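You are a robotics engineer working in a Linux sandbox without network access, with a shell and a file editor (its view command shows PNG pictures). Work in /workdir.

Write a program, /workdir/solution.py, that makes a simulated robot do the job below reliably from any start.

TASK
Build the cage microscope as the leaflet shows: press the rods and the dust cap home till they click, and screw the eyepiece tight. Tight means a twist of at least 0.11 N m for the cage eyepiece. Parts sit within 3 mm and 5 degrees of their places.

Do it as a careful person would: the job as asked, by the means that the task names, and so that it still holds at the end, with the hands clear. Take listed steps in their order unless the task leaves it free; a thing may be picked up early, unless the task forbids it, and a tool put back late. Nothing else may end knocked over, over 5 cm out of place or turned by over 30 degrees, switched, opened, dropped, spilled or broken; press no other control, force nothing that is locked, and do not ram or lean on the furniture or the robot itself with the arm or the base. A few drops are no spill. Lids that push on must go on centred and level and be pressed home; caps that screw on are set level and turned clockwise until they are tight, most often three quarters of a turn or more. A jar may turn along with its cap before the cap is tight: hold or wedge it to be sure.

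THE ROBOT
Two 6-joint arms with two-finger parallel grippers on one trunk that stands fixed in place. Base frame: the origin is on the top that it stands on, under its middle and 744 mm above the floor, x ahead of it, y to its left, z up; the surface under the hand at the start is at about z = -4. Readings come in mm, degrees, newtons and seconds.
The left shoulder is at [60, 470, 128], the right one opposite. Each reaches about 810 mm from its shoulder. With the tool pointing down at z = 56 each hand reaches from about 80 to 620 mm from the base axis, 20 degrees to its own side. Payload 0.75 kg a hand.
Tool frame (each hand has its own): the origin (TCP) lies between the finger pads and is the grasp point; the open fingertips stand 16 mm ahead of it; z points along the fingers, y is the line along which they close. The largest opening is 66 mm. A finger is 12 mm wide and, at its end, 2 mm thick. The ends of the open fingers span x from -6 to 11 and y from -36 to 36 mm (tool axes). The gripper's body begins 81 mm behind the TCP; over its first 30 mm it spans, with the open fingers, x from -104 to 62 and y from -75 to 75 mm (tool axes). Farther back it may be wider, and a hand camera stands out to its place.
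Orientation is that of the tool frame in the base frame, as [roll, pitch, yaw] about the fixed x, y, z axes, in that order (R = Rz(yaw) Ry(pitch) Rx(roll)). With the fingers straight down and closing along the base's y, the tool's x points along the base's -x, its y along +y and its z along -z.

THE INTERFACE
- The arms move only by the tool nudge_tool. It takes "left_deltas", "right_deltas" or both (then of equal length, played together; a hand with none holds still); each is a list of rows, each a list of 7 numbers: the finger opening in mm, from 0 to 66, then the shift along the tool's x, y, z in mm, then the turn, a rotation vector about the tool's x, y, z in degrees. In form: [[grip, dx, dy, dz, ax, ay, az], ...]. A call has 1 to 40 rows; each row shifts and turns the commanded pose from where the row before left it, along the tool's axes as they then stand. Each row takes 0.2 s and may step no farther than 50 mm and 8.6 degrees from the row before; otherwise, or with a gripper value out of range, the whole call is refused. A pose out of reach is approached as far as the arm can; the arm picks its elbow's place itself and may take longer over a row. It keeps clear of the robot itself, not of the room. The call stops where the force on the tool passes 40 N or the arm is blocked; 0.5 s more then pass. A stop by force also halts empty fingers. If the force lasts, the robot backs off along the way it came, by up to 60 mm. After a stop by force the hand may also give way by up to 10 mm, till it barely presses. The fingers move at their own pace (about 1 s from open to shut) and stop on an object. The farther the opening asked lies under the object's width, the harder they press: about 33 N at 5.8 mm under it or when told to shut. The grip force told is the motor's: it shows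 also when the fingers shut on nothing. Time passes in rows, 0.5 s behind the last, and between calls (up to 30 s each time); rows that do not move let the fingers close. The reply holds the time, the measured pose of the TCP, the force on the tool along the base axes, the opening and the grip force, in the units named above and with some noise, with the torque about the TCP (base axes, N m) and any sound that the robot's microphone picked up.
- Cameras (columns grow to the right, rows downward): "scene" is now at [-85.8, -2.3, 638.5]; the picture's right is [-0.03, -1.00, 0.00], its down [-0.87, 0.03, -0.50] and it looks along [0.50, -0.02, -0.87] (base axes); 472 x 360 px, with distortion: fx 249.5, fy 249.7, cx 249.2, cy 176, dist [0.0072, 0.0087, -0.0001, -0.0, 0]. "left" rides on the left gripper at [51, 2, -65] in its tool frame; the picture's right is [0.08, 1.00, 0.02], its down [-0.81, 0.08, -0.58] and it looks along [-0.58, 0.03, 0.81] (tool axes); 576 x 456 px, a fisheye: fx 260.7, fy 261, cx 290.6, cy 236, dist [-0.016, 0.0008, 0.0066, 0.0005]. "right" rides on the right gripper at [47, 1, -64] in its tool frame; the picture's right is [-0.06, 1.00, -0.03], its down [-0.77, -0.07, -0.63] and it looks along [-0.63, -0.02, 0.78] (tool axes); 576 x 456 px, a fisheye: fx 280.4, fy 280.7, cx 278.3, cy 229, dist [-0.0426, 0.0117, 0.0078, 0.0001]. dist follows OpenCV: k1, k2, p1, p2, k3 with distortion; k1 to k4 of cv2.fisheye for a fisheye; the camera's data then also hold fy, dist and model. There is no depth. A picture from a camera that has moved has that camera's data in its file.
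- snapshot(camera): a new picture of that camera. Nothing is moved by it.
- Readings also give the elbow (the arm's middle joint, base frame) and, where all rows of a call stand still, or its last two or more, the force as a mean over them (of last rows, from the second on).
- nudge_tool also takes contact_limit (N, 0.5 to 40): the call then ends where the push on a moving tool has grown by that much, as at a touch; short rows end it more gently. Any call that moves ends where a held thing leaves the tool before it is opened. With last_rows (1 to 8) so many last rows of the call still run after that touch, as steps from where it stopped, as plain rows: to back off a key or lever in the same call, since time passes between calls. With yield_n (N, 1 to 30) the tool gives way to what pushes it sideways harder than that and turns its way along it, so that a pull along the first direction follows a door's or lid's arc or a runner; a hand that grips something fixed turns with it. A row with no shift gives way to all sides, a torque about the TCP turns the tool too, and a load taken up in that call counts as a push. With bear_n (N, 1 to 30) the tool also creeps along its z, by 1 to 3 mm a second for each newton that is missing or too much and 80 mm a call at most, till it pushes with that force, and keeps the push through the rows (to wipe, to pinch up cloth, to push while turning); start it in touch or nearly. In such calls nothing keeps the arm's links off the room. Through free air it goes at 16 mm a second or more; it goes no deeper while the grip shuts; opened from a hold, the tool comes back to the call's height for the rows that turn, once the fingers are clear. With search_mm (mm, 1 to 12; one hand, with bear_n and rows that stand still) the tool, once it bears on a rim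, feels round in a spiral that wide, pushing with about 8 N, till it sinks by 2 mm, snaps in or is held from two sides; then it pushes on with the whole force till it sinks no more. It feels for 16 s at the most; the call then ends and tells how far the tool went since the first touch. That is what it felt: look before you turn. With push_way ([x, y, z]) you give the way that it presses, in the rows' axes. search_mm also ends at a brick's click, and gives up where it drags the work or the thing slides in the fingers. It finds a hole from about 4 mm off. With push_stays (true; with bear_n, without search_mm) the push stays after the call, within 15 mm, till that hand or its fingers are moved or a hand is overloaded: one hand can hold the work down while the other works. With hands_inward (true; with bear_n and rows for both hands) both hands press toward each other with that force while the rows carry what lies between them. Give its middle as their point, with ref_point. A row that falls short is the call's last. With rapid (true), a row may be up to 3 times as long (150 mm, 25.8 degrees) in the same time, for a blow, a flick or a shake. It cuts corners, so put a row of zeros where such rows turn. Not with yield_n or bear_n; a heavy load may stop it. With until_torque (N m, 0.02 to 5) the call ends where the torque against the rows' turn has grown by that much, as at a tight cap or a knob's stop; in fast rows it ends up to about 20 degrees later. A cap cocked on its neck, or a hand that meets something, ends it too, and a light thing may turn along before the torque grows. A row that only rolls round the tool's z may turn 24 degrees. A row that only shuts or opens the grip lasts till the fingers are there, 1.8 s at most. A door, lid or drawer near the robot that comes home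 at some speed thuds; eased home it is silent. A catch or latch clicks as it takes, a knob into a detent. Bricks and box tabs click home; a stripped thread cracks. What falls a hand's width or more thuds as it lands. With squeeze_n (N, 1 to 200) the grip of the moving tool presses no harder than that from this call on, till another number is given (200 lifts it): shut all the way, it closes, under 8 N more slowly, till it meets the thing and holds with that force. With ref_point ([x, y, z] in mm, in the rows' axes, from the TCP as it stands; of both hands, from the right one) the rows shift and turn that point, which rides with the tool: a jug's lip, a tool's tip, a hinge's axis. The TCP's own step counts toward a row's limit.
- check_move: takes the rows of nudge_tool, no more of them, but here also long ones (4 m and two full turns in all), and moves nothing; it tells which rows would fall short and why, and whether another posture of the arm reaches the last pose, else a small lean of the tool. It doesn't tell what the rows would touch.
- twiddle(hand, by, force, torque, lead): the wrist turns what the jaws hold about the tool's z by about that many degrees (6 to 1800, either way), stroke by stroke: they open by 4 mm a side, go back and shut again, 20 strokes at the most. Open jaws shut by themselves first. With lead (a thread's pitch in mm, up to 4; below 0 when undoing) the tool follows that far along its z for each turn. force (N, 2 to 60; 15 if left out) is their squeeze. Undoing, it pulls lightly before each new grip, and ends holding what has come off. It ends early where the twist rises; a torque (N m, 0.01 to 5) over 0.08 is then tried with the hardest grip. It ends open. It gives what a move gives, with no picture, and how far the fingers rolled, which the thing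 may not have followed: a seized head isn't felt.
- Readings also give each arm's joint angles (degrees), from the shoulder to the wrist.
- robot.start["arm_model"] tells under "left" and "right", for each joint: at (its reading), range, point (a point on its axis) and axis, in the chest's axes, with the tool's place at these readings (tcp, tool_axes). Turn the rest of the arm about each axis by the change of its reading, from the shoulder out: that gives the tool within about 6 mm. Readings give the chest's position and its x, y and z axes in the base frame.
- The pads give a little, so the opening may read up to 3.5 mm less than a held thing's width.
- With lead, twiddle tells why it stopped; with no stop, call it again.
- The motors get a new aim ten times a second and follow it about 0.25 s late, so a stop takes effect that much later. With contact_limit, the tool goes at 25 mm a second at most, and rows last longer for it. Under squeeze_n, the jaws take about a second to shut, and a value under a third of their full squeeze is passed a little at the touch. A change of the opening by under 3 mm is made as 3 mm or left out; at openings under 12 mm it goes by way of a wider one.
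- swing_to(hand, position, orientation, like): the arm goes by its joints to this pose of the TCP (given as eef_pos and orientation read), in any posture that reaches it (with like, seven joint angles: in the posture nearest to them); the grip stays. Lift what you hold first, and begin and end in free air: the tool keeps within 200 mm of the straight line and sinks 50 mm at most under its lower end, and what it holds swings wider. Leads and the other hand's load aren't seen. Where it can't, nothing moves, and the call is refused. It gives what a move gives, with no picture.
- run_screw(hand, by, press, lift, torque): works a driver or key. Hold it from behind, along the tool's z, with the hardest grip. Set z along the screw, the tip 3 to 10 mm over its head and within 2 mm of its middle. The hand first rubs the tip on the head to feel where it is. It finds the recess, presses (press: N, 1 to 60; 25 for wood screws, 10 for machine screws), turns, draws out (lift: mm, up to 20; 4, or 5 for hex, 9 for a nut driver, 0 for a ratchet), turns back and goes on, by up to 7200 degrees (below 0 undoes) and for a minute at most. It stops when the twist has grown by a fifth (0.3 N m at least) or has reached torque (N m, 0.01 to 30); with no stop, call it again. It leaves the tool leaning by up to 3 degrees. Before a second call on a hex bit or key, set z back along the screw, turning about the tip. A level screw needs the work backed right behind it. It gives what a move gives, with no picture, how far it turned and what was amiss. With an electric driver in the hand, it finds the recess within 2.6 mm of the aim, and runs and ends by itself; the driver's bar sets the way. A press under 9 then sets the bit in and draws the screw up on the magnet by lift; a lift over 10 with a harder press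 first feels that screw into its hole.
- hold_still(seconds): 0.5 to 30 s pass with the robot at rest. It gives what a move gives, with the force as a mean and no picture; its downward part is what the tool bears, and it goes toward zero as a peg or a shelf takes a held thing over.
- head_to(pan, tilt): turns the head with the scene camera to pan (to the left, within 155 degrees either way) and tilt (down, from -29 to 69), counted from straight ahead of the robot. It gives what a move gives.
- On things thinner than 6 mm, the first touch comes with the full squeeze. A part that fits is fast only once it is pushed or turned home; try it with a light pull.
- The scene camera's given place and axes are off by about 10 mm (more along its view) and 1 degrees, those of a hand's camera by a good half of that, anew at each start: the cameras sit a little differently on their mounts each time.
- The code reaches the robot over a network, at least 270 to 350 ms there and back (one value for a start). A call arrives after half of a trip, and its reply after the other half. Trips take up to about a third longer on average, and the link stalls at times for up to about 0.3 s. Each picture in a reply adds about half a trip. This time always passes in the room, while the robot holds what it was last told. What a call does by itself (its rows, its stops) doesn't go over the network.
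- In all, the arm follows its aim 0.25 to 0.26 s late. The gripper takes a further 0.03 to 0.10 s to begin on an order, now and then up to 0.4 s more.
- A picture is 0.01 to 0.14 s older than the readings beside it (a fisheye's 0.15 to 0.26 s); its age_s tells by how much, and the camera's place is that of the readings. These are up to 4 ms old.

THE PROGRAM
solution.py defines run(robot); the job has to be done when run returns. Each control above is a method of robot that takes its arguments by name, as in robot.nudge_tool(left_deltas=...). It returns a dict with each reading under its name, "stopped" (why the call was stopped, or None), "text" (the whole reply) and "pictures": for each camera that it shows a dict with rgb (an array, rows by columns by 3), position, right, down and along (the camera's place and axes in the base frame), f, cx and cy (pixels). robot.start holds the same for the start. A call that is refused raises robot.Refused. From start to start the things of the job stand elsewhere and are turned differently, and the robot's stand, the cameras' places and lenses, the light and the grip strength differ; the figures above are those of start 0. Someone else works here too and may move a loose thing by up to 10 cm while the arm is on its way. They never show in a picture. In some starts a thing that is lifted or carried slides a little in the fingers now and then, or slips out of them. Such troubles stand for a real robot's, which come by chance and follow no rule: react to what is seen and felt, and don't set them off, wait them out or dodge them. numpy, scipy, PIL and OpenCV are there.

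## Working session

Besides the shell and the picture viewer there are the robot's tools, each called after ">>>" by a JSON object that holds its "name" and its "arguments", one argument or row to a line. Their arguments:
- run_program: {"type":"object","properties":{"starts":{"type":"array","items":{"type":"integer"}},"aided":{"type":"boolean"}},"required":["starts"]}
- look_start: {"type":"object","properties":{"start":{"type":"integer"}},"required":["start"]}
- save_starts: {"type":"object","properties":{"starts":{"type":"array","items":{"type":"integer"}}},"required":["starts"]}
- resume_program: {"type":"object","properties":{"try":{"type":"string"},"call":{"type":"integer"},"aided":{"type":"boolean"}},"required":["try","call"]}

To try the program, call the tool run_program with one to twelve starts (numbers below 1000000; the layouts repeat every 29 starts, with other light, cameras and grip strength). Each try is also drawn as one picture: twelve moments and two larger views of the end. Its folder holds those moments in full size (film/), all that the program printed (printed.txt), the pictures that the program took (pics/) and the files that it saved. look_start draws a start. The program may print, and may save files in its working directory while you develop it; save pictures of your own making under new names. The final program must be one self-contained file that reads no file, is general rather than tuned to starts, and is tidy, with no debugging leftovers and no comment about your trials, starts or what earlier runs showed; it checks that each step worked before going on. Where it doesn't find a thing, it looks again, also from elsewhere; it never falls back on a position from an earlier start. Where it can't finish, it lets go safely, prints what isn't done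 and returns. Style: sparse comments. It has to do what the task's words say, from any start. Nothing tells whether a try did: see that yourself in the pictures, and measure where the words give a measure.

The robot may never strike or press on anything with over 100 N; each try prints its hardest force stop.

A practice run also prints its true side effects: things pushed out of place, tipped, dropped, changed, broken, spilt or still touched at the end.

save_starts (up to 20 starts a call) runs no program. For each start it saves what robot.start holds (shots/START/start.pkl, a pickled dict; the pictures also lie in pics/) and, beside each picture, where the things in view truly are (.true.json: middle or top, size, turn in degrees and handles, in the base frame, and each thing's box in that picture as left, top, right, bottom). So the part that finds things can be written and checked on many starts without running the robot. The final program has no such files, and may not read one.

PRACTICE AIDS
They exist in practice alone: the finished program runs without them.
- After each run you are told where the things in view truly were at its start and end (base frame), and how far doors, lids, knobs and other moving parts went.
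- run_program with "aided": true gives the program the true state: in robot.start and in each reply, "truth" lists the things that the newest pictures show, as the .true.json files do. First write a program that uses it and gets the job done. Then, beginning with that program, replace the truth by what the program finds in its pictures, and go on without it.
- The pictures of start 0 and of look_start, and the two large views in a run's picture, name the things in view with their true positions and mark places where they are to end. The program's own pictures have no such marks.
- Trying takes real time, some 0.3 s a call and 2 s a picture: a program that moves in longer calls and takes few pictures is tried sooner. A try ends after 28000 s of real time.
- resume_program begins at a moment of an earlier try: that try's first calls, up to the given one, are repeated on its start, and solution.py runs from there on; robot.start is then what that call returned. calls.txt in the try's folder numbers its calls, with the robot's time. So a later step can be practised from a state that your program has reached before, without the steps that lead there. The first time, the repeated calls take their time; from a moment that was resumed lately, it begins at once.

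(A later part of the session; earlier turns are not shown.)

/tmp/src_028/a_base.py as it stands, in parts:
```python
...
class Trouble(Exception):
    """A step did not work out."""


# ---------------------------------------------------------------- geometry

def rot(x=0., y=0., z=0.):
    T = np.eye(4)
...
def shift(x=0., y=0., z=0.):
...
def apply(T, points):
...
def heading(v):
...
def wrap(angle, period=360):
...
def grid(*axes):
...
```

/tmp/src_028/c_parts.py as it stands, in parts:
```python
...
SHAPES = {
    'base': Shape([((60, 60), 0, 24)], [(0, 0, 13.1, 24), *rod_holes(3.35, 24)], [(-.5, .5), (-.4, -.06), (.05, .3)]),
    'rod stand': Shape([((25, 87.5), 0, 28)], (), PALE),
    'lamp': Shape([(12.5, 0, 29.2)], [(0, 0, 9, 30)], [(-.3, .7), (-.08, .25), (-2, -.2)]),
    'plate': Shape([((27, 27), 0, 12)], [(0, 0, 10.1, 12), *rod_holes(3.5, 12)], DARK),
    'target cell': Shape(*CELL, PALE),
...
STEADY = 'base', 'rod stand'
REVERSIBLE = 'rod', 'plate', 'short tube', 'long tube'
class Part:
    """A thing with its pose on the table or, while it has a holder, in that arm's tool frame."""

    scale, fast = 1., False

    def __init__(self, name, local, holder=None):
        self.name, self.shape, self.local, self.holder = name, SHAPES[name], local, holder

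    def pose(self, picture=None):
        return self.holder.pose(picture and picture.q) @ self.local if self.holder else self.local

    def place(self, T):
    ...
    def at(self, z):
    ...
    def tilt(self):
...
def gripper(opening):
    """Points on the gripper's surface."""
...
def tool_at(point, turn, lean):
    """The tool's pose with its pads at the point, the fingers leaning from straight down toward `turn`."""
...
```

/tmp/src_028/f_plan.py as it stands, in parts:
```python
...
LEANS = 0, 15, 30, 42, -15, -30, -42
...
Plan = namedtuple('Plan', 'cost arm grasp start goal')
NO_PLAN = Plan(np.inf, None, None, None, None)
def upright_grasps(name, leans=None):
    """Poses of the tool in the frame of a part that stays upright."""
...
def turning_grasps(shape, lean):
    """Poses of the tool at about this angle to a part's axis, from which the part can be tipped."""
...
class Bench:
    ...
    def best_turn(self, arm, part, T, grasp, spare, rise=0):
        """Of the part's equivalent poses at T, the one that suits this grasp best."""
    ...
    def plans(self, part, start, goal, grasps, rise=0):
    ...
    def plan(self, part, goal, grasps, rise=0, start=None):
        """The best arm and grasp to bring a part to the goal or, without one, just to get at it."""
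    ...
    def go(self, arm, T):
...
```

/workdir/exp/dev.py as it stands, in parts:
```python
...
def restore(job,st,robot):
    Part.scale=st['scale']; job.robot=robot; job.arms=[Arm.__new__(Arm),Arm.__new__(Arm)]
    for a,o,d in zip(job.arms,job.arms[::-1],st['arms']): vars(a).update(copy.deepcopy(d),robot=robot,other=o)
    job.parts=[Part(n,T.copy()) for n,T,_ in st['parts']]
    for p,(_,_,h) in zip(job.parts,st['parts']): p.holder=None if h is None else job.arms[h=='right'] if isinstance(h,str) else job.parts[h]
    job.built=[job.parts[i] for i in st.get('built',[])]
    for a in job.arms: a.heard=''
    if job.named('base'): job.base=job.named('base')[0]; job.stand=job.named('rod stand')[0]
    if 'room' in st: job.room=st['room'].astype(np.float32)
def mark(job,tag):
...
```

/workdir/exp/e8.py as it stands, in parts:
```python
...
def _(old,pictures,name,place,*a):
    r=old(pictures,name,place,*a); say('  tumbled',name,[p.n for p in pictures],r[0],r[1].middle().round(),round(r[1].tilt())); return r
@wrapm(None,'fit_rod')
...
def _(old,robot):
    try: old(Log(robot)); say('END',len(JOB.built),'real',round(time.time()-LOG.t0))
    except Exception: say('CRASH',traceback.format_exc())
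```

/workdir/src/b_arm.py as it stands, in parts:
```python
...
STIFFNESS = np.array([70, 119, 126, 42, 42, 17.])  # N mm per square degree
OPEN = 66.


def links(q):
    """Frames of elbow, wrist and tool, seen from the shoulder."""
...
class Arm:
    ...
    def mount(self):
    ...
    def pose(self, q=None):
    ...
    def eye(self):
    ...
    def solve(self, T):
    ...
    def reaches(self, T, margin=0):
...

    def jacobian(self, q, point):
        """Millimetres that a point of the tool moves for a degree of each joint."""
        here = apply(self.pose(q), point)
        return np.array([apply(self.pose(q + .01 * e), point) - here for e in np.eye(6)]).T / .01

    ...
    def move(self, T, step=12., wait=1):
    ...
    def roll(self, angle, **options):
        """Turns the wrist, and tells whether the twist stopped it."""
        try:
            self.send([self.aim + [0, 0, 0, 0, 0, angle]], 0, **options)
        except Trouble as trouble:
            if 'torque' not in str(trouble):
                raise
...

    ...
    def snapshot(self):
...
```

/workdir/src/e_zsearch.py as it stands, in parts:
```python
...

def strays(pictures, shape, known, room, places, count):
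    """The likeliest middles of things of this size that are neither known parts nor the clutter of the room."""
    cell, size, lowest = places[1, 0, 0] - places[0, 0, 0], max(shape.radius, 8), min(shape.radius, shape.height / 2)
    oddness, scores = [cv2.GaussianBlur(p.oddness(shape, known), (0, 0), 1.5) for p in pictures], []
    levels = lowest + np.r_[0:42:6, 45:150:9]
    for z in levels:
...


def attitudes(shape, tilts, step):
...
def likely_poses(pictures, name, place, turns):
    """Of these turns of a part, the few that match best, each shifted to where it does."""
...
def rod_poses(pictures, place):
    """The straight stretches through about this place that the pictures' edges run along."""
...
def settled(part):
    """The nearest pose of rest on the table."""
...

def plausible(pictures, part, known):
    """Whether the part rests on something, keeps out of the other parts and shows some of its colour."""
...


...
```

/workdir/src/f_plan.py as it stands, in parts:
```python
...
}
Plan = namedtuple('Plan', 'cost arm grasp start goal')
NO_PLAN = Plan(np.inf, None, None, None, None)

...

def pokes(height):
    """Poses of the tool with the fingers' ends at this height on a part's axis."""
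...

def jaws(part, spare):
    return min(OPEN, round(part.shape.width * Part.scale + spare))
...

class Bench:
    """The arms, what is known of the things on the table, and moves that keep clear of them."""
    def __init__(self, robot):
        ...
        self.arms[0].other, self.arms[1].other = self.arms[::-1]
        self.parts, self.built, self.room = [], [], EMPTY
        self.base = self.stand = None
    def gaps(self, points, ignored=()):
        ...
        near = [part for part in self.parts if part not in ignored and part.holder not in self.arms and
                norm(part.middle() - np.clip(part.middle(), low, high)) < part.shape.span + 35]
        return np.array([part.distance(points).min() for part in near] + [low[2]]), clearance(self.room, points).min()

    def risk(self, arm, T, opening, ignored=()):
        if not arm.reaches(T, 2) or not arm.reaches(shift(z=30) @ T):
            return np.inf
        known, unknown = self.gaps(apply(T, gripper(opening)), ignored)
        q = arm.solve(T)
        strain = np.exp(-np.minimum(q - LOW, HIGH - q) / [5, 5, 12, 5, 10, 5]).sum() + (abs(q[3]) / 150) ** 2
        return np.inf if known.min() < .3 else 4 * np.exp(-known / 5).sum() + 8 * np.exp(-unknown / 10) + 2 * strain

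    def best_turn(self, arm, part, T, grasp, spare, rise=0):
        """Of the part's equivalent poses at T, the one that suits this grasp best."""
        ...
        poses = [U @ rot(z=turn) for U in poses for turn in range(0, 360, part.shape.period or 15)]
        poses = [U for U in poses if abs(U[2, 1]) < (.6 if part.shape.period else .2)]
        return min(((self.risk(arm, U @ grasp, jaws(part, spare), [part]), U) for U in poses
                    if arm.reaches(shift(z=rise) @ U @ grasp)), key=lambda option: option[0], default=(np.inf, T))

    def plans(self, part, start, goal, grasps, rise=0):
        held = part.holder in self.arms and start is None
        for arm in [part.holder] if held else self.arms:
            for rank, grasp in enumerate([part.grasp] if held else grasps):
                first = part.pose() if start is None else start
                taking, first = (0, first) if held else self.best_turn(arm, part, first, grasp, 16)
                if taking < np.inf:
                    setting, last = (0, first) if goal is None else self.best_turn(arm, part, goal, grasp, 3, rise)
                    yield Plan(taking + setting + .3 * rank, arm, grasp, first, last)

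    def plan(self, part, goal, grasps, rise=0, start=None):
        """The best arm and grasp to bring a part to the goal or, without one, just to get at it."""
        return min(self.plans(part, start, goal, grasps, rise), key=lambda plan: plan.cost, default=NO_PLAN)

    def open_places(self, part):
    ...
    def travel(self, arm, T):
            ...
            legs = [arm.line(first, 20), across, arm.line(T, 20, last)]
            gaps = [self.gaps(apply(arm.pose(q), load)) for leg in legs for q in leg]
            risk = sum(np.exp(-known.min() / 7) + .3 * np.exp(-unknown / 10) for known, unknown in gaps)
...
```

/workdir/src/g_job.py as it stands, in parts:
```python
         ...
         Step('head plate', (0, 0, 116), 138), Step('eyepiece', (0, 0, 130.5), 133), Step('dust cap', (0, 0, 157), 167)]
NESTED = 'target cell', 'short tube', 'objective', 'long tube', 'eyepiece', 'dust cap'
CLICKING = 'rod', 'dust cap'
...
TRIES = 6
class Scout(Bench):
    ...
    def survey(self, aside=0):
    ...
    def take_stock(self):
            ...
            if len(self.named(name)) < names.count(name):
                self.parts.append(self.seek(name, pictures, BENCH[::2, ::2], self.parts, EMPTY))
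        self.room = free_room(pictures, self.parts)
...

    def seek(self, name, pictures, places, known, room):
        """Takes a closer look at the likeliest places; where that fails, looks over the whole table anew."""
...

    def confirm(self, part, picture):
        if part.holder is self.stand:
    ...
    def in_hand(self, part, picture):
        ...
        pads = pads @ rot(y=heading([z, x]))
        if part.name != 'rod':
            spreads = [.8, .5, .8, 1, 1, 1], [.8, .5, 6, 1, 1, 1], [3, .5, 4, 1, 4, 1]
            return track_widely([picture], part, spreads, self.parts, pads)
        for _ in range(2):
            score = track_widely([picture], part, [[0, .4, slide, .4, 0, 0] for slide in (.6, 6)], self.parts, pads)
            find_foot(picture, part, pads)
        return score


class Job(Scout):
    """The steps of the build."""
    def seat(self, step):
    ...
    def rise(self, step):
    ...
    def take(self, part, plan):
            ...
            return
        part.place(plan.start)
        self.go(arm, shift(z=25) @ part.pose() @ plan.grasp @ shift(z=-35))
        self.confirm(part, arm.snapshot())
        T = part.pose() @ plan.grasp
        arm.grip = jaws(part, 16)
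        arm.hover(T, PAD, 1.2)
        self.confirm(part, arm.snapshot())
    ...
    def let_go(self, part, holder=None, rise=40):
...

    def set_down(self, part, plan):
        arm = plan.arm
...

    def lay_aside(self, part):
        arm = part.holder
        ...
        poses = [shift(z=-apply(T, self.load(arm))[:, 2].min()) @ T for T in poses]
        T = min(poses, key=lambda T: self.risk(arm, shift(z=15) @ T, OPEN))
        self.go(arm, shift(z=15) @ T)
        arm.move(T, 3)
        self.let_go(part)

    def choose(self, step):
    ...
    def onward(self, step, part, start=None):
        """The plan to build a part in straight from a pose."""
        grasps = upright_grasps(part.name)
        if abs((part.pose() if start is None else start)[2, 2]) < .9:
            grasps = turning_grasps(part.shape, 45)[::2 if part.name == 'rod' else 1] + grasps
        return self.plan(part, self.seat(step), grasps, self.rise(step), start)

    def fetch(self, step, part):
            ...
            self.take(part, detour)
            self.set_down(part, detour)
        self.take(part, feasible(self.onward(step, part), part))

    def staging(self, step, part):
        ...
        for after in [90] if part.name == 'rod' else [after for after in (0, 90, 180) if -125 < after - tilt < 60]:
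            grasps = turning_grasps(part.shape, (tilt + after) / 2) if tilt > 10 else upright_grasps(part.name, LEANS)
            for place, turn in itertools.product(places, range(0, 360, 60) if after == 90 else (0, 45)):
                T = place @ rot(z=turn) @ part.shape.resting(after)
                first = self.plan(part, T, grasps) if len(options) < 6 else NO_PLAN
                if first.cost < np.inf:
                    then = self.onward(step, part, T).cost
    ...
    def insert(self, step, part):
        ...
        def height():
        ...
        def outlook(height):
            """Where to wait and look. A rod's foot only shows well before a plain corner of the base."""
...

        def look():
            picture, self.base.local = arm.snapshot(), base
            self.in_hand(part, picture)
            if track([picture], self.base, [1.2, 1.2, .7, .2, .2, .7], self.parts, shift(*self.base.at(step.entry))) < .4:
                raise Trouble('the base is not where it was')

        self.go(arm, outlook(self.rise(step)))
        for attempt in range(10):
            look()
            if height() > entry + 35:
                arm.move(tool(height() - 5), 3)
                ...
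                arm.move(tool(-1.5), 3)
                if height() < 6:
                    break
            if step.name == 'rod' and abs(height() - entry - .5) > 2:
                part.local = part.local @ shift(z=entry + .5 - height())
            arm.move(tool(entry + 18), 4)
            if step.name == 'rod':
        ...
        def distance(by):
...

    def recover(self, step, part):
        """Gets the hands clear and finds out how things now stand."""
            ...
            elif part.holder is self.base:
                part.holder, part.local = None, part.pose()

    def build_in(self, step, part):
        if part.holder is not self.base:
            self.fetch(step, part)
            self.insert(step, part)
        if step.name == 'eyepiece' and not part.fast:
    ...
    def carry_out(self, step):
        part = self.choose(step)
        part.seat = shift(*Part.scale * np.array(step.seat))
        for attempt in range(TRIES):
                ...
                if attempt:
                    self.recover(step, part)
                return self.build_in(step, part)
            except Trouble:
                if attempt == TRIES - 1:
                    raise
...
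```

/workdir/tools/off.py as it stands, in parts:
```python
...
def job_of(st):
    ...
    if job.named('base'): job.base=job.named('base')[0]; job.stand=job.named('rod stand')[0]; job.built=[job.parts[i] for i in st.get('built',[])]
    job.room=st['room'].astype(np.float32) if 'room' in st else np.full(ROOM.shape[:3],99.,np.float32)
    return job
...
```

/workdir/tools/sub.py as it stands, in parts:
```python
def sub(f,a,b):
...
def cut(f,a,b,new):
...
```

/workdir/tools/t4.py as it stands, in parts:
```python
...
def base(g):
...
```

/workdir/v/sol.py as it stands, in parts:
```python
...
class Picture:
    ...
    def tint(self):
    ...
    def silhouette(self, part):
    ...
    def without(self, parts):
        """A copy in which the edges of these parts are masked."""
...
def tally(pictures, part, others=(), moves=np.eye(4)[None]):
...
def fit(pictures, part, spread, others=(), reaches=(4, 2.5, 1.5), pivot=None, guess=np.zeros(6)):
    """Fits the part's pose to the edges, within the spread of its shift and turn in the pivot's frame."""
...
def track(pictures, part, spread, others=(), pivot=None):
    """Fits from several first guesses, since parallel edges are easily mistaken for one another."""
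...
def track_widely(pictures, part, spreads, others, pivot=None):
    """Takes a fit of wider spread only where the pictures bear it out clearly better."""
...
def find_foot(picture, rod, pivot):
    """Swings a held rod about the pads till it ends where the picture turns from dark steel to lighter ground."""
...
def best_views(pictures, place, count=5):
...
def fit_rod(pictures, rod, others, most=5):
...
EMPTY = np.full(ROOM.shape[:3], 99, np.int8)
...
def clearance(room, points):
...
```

```bash
cd /workdir/tools; grep -c leant ../runs/02[789]*/dev.txt | grep -v ":0"; grep -h " ! " ../runs/02[789]*/dev.txt | sed 's/.*! //; s/[0-9]\+/N/g' | cut -c1-110 | sort | uniq -c | sort -rn | head -14; cat > /tmp/ed.py <<'EOF'
from sub import *
f='src/b_arm.py'
sub(f,'''    def jacobian(self''','''    def forearm(self, q):
        elbow, wrist, _ = links(q + self.errors[5:11])
        return apply(self.mount(), np.linspace(elbow[:3, 3], wrist[:3, 3], 20))

    def jacobian(self''')
sub(f,"OPEN = 66.\n","OPEN, FOREARM_RADIUS = 66., 45.\n")
f='src/c_parts.py'
sub(f,"scale, fast = 1., False","scale, fast, grasp = 1., False, np.eye(4)")

f='src/e_zsearch.py'
sub(f,"def strays(pictures, shape, known, room, places, count):","def strays(pictures, shape, known, room, count):")
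sub(f,'''    cell, size, lowest = places[1, 0, 0] - places[0, 0, 0], max(shape.radius, 8), min(shape.radius, shape.height / 2)
''','''    cell, size, lowest = 4., max(shape.radius, 8), min(shape.radius, shape.height / 2)
    places = grid(np.arange(-140, 680, cell), np.arange(-660, 660, cell))
''')
cut(f,"def plausible",None,'''def doubt(pictures, part, known):
    """What speaks against a find: a wrong colour, a place in mid-air or one that another part takes up."""
    points = part.points()
    gaps = {other: other.distance(points).min() for other in known}
    depths = [other.distance(part.middle())[0] if other.holder or other.name in STEADY else gap
              for other, gap in gaps.items()]
    hues = np.vstack([picture.tint[picture.silhouette(part)][:, 1:] for picture in pictures])
    low, high = np.transpose(part.shape.colour[1:])
    coloured = ((hues > low - .03) & (hues < high + .03)).all(1).sum() > .1 * len(hues)
    resting = points[:, 2].min() > -4 and min(points[:, 2].min(), *gaps.values()) < 4
    return .2 * (min(depths) < -4) if coloured and resting else 1


def refine(pictures, name, poses, known):
    """The best fit from any of these poses; one that rests on the table is preferred."""
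    options = []
    for T in poses:
        free = Part(name, T)
        fits = [(fit(pictures, free, [3, 3, 3, 6, 6, 6], known, (4, 3, 2, 1.5)), .31, free)]
        resting = settled(free)
        if name in STEADY or abs(resting.middle() - free.middle())[2] < 5:
            fits.append((fit(pictures, resting, [3, 3, 0, 0, 0, 6], known), .25, resting))
        for score, chance, part in fits[name in STEADY:]:
            _, shown = tally(pictures, part, known)
            score -= doubt(pictures, part, known) if score > chance else 0
            options.append((max(score - chance, 0) * shown, score, part))
    return max(options, key=lambda option: option[:2])[1:]


def tumbled(pictures, name, place, known):
    """How well and in which pose a part fits at about this place: on its own, or else leaning on something."""
    shape = SHAPES[name]
    if name == 'rod':
        return refine(pictures, name, rod_poses(pictures, place), known)
    most = 0 if name in STEADY else 90 if name in REVERSIBLE else 180
    turns = attitudes(shape, range(0, most + 1, 90 if shape.period else 30), 240 / shape.span)
    score, part = refine(pictures, name, likely_poses(pictures, name, place, turns), known)
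    if score < .6 and most and shape.period and min(other.distance(place)[0] for other in known) < shape.span:
        leaning = likely_poses(pictures, name, place, attitudes(shape, np.arange(10, most, 13), 13))
        score, part = refine(pictures, name, [part.local, *leaning], known)
    return score, part
''')

f='src/f_plan.py'
sub(f,"'cost arm grasp start goal')\nNO_PLAN = Plan(np.inf, None, None, None, None)","'cost arm grasp opening start goal', defaults=[None] * 5)\nNO_PLAN = Plan(np.inf)")
sub(f,"def pokes(",'''def carrying_grasps(part):
    """Ways to take a part that lies awkwardly: from any slant, and near an end or by both ends."""
    grasps = [grasp for lean in (90, 60, 120) for grasp in turning_grasps(part.shape, lean)]
    if part.name == 'rod':
        return grasps + [shift(z=along) @ grasp for along in (35, -35) for grasp in grasps[:2]]
    middle = shift(z=Part.scale * part.shape.height / 2)
    return grasps + [middle @ rot(x=side) @ tool_at([-8, 0, 0], 0, 90) for side in (90, -90)]


def pokes(''')
cut(f,"def jaws(","class Bench",'''def girth(part, grasp):
    return Part.scale * (part.shape.height if abs(grasp[2, 1]) > .7 else part.shape.width)


def jaws(part, spare, grasp=None):
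    return min(OPEN, round(girth(part, part.grasp if grasp is None else grasp) + spare))


def holds(arm, part):
    return abs(arm.opening + 1.2 - girth(part, part.grasp)) < 3


''')
sub(f,"self.parts, self.built, self.room = [], [], EMPTY","self.parts, self.built, self.tried, self.room = [], [], [], EMPTY")
sub(f,'''    def risk(self, arm, T, opening, ignored=()):
        if not arm.reaches(T, 2) or not arm.reaches(shift(z=30) @ T):
            return np.inf
        known, unknown = self.gaps(apply(T, gripper(opening)), ignored)
        q = arm.solve(T)
''','''    def arm_gaps(self, arm, q, load, ignored=()):
        known, unknown = self.gaps(apply(arm.pose(q), load), ignored)
        known_too, unknown_too = self.gaps(arm.forearm(q))
        return np.append(known, known_too - FOREARM_RADIUS), min(unknown, unknown_too - FOREARM_RADIUS / 2)

    def risk(self, arm, T, opening, ignored=()):
        if not arm.reaches(T, 2) or not arm.reaches(shift(z=30) @ T):
            return np.inf
        q = arm.solve(T)
        known, unknown = self.arm_gaps(arm, q, gripper(opening), ignored)
''')
sub(f,"part.shape.span + 35]","part.shape.span + 45]")
sub(f,"        poses = [U for U in poses if abs(U[2, 1]) < (.6 if part.shape.period else .2)]\n","")
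sub(f,'''        return min(((self.risk(arm, U @ grasp, jaws(part, spare), [part]), U) for U in poses
                    if arm.reaches(shift(z=rise) @ U @ grasp)), key=lambda option: option[0], default=(np.inf, T))
''','''        options = [(self.risk(arm, U @ grasp, opening, [part]) + 3 * self.repeats(U @ grasp), U)
                   for U in poses if abs(U[2, 1]) < .6 and arm.reaches(shift(z=rise) @ U @ grasp)]
        return min(options, key=lambda option: option[0], default=(np.inf, T))

    def repeats(self, T):
        """How often a grip in about this pose has been tried before."""
        return sum(norm((U - T)[:3, 3]) < 12 and norm((U - T)[:3, :3]) < .6 for U in self.tried)
''')
sub(f,"def best_turn(self, arm, part, T, grasp, spare, rise=0):","def best_turn(self, arm, part, T, grasp, opening, rise=0):")
cut(f,"    def plans(","    def plan(",'''    def plans(self, part, start, goal, grasps, rise=0):
        held, start = part.holder in self.arms and start is None, part.pose() if start is None else start
        for arm in [part.holder] if held else self.arms:
            for rank, grasp in enumerate([part.grasp] if held else grasps):
                for spare in (16, 6):
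                    opening = jaws(part, spare, grasp)
                    taking, first = (0, start) if held else self.best_turn(arm, part, start, grasp, opening)
                    if taking < np.inf:
                        setting, last = (0, first) if goal is None else self.best_turn(
                            arm, part, goal, grasp, jaws(part, 3, grasp), rise)
                        yield Plan(taking + setting + .3 * rank + (16 - spare) / 2, arm, grasp, opening, first, last)
                        break

''')
sub(f,"gaps = [self.gaps(apply(arm.pose(q), load)) for leg in legs for q in leg]","gaps = [self.arm_gaps(arm, q, load) for leg in legs for q in leg]")

f='src/a_base.py'
sub(f,'''did not work out."""
''','''did not work out."""


class Lost(Trouble):
    """A part is nowhere on the table, so that trying again is of no use."""
''')
f='src/g_job.py'
sub(f,"BENCH[::2, ::2], self.parts, EMPTY))","self.parts, EMPTY))")
cut(f,"    def seek(","    def confirm",'''    def seek(self, name, pictures, known, room, hints=()):
        """Takes a closer look at the likeliest places; where that fails, looks over the whole table anew."""
        def margin(score, part):
            return score - {'rod': .56, 'eyepiece': .4}.get(name, .5) - .18 * (clearance(room, part.middle()[None])[0] < 0)

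        for aside in (25, -25, None):
            pictures, guesses = [picture.without(known) for picture in pictures], []
            for place in itertools.chain(strays(pictures, SHAPES[name], known, room, 12), hints):
                score, guess = tumbled(best_views(pictures, place, 4), name, place, known)
                guesses.append((margin(score, guess), guess))
                if margin(score, guess) > .1:
                    break
            for _, guess in sorted((g for g in guesses if g[0] > -.25), key=lambda g: -g[0])[:3]:
                with contextlib.suppress(Trouble):
                    closer = [picture.without(known) for picture in self.views(guess.middle(), 15, 90, 3)]
                    poses = [guess.local, tumbled(closer, name, guess.middle(), known)[1].local]
                    score, part = refine(closer, name, poses, known)
                    if margin(score, part) > 0:
                        return part
            if aside:
                pictures = self.survey(aside)
        raise Lost(f'the {name} is not to be found')

    def locate(self, part):
        """Checks that a part is where it was last known to be, and looks around for it if not."""
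        (x, y, z), old = part.middle(), part.pose()
        known = [other for other in self.parts if part not in (other, other.holder) and other.holder not in self.arms]
        views = self.views([x, y, min(z, 60)], 15, 190, 5)
        pictures = list(itertools.islice(views, 2))
        if part.name == 'rod' and part.holder and fit_rod(pictures, part, self.parts) > .4:
            return
        if track(pictures, part, [2, 2, .5, 0, 0, 2], self.parts) > (.5 if part.name in STEADY else .65):
            return
        T = self.seek(part.name, [*pictures, *views], known, self.room, [part.middle()]).local
        if part.name in STEADY:
            turn = heading((inv(old) @ T)[:, 0])
            T = T @ rot(z=wrap(turn, part.shape.period) - turn)
        part.holder, part.local = None, T

''')
cut(f,"        if part.name != 'rod':\n            spreads","class Job",'''        if part.name != 'rod':
            track_widely([picture], part, [[.8, .5, slide, 1, 1, 1] for slide in (.8, 6)], self.parts, pads)
            return
        for _ in range(2):
            track_widely([picture], part, [[0, .4, slide, .4, 0, 0] for slide in (.6, 6)], self.parts, pads)
            find_foot(picture, part, pads)


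''')
sub(f,"        arm.grip = jaws(part, 16)\n","        arm.grip = plan.opening\n")
sub(f,"        part.place(plan.start)\n","        part.place(plan.start)\n        self.tried.append(plan.start @ plan.grasp)\n")
cut(f,"    def set_down","    def lay_aside",'''    def set_down(self, part, T):
        self.go(part.holder, shift(z=20) @ T)
        part.holder.move(shift(z=-1.5) @ T, 3)
        self.let_go(part)

''')
sub(f,'''        T = min(poses, key=lambda T: self.risk(arm, shift(z=15) @ T, OPEN))
        self.go(arm, shift(z=15) @ T)
        arm.move(T, 3)
        self.let_go(part)
''','''        self.set_down(part, min(poses, key=lambda T: self.risk(arm, shift(z=15) @ T, OPEN)))
''')
sub(f,'''        grasps = upright_grasps(part.name)
        if abs((part.pose() if start is None else start)[2, 2]) < .9:
            grasps = turning_grasps(part.shape, 45)[::2 if part.name == 'rod' else 1] + grasps
        return self.plan(part, self.seat(step), grasps, self.rise(step), start)
''','''        grasps, rod = upright_grasps(part.name), part.name == 'rod'
        if abs((part.pose() if start is None else start)[2, 2]) < .9:
            if part.name in CAGED and part.holder not in self.arms:
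                return NO_PLAN
            grasps = turning_grasps(part.shape, 45)[::2 if rod else 1] + grasps
        return self.plan(part, self.seat(step), grasps, self.rise(step) + 70 * (rod and part.holder not in self.arms), start)
''')
sub(f,"NESTED = 'target cell', 'short tube', 'objective', 'long tube', 'eyepiece', 'dust cap'","CAGED = 'target cell', 'short tube', 'objective', 'long tube'\nNESTED = *CAGED, 'eyepiece', 'dust cap'")
sub(f,"            self.set_down(part, detour)\n","            self.set_down(part, detour.goal @ inv(part.local))\n            self.locate(part)\n")
sub(f,'''            grasps = turning_grasps(part.shape, (tilt + after) / 2) if tilt > 10 else upright_grasps(part.name, LEANS)
''','''            grasps = turning_grasps(part.shape, (tilt + after) / 2) if tilt > 10 else upright_grasps(part.name, LEANS)
            if after == 90 and abs(tilt - 90) < 30:
                grasps = carrying_grasps(part)
            grasps = [grasp for grasp in grasps if self.plan(part, None, [grasp]) is not NO_PLAN][:8]
''')
sub(f,'''        def look():
            picture, self.base.local = arm.snapshot(), base
            self.in_hand(part, picture)
''','''        def feel():
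            """The tool's pose with the rod's foot on the base, which tells how far the rod has slid."""
            T = outlook(entry + 25)
            for depth in range(12, 45, 4):
                arm.move(shift(z=-depth) @ T, 3)
                felt = arm.pose()
                if (felt - T)[2, 3] + depth > 5:
                    break
            arm.move(T, 4)
            return felt

        def look(felt=None):
            picture, self.base.local = arm.snapshot(), base
''')
sub(f,'''                raise Trouble('the base is not where it was')
''','''                raise Trouble('the base is not where it was')
            if felt is not None:
                part.local = part.local @ shift(z=self.base.at(step.entry)[2] + .5 - (felt @ part.local)[2, 3])
            self.in_hand(part, picture)
''')
sub(f,'''        for attempt in range(10):
            look()
''','''        for attempt in range(10):
            look(feel() if step.name == 'rod' and attempt in (2, 5, 8) else None)
''')
sub(f,'''            if step.name == 'rod' and abs(height() - entry - .5) > 2:
                part.local = part.local @ shift(z=entry + .5 - height())
''','')
sub(f,"if height() < 6:","if height() < 5:")
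sub(f,"def recover(self, step, part):","def recover(self, step, part, thoroughly):")
sub(f,'''                part.holder, part.local = None, part.pose()
''','''                part.holder, part.local = None, part.pose()
        for other in self.parts:
            if not other.holder and other not in (part, self.base, self.stand):
                if thoroughly or other.distance(part.points()).min() < 15:
                    self.locate(other)
''')
sub(f,"self.recover(step, part)","self.recover(step, part, attempt == 3)")
sub(f,'''            except Trouble:
                if attempt == TRIES - 1:''','''            except Trouble as trouble:
                if attempt == TRIES - 1 or isinstance(trouble, Lost):''')
sub(f,"        part = self.choose(step)\n","        part, self.tried = self.choose(step), []\n")
sub('tools/off.py',"    job.room=st","    job.tried=[]; job.room=st")
sub('exp/dev.py',"    for a in job.arms: a.heard=''\n","    for a in job.arms: a.heard=''\n    job.tried=[]\n")
sub('exp/dev.py',"'real',round(time.time()-LOG.t0))","'real',round(time.time()-LOG.t0),'cpu',round(time.process_time()))")
sub('exp/e8.py',"'real',round(time.time()-LOG.t0))","'real',round(time.time()-LOG.t0),'cpu',round(time.process_time()))")
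sub('exp/e8.py',"round(r[1].tilt()));","round(r[1].tilt()),'cpu',round(time.process_time()));")
EOF
python3 - < /tmp/ed.py; timeout 500 python3 h4.py /workdir/runs/029_start* /workdir/runs/027_start28 /workdir/runs/028_start{5,8,12,16}
```

```text
../runs/028_start2/dev.txt:2
../runs/029_start15/dev.txt:4
    133 nudge_tool {'heard': 'snap'}
     12 nudge_tool {'heard': 'thud'}
      9 nudge_tool {'stopped': 'stopped in row N (right hand): the torque grew by the amount asked; the commanded pose
      7 nudge_tool {'stopped': 'stopped in row N (left hand): the torque grew by the amount asked; the commanded pose 
      5 nudge_tool {'stopped': 'stopped in row N (left hand): the held thing left the tool; the commanded pose is now 
      3 nudge_tool {'the left forearm leant on something, up to N N': ''}
      3 nudge_tool {'stopped': 'stopped in row N (right hand): the held thing left the tool; the commanded pose is now
      3 nudge_tool {'stopped': 'stopped in row N (right hand): the force on the tool passed its limit at N N (the read
      2 nudge_tool {'the left wrist leant on something, up to N N': ''}
      2 nudge_tool {'stopped': 'stopped in row N (left hand): the force on the tool passed its limit at N N (the readi
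      1 swing_to {'the left forearm leant on something, up to N N': ''}
      1 nudge_tool {'stopped': 'stopped in row N (left hand): the arm was blocked (hand on the other arm); the command
      1 nudge_tool {'heard': 'thud, thud'}
start11 lam 3 rod 0 rod 1 rod 1 rod 1 pla 8 tar 8 sho 9 pla 7 obj 8 lon 7 hea 5 eye 18/13 dus 5 36
start14 lam 6 rod 0 rod 0 rod 1 rod 1 pla 7 tar 8 sho 9 pla 6 obj 7 lon 7 hea 6 eye 3 dus 6 20
start15 lam 4 rod 0 rod 1 rod 1 rod 1 pla 7 tar 8 sho 9 pla 6 obj 9 lon 7 hea 4 eye 3 dus 5 23
start17 lam 3 rod 0 rod 1 rod 1 rod 1 pla 7 tar 8 sho 9 pla 8 obj 10 lon 8 hea 14/11 eye 4 dus 6 25
start18 lam 3 rod 1 rod 2 rod 5 rod 13/inf pla 6 tar 9 sho 10 pla 6 obj 9 lon 7 hea 12 eye 3 dus 6 69
start19 lam 4 rod 1 rod 3 rod 2 rod 2 pla 15/12 tar 9 sho 10 pla 12/13 obj 9 lon 7 hea 11 eye 11 dus 6 29
start20 lam 5 rod 1 rod 1 rod 1 rod 1 pla 6 tar 8 sho inf/13 pla 7 obj 8 lon 9 hea 6 eye 9 dus 5 31
start22 lam 4 rod 1 rod 1 rod 1 rod 1 pla 6 tar 9 sho 10 pla 10 obj 10 lon 7 hea 6 eye 4 dus 6 26
start24 lam 4 rod 0 rod 1 rod 1 rod 1 pla 7 tar 8 sho 10 pla 10 obj 8 lon 8 hea 5 eye 4 dus 6 30
start25 lam 4 rod 1 rod 1 rod 1 rod 1 pla 8 tar 8 sho 10 pla 13/9 obj 8 lon 7 hea 6 eye 4 dus 6 29
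start28 lam inf/4 rod 0 rod 1 rod 1 rod 2 pla 7 tar 8 sho 10 pla inf/8 obj 9 lon 8 hea 5 eye 5 dus inf/7 40
_start5 lam 3 rod 0 rod 0 rod 1 rod 1 pla 7 tar 8 sho 9 pla inf/8 obj 9 lon 7 hea 5 eye 16/9 dus 7 34
_start8 lam 5 rod 0 rod 1 rod 1 rod 0 pla 9 tar 8 sho 9 pla 8 obj 8 lon 7 hea 7 eye 7 dus 5 22
start12 lam 4 rod 0 rod 0 rod 1 rod 1 pla 6 tar 9 sho 11 pla 7 obj 9 lon 10 hea 5 eye 4 dus 5 21
start16 lam 4 rod 1 rod 2 rod 1 rod 1 pla 8 tar 8 sho 19/13 pla 9 obj 8 lon 7 hea 10 eye 5 dus 7 32
```

```bash
cd /workdir && ls && wc -l src/*.py && cat tools/build.py
```

```text
exp
pics
runs
shots
solution.py
src
start0
tools
v
   65 src/a_base.py
  186 src/b_arm.py
  184 src/c_parts.py
  285 src/d_vision.py
  106 src/e_survey.py
  112 src/e_zsearch.py
  203 src/f_plan.py
  445 src/g_job.py
 1586 total
import sys,glob,pickle,zlib,base64
def text(extra=()):
    return ''.join(open(f).read().rstrip('\n')+'\n\n\n' for f in sorted(glob.glob('/workdir/src/*.py'))+['/workdir/exp/%s.py'%e for e in extra]).rstrip('\n')+'\n'
if __name__=='__main__':
    t=text([a for a in sys.argv[1:] if '@' not in a])
    for a in sys.argv[1:]:
        if '@' in a:
            from lg import load
            run,tag=a.split('@'); n,st=[(n,kw['state']) for n,name,kw,r in load(run) if name=='note:mark' and str(kw['what'])==tag][0]
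            t+='RESUME=%r\nFROM=%r\n'%(base64.b64encode(zlib.compress(pickle.dumps((n,st)))),tag); print('resume at call',n)
    open('/workdir/solution.py','w').write(t)
```

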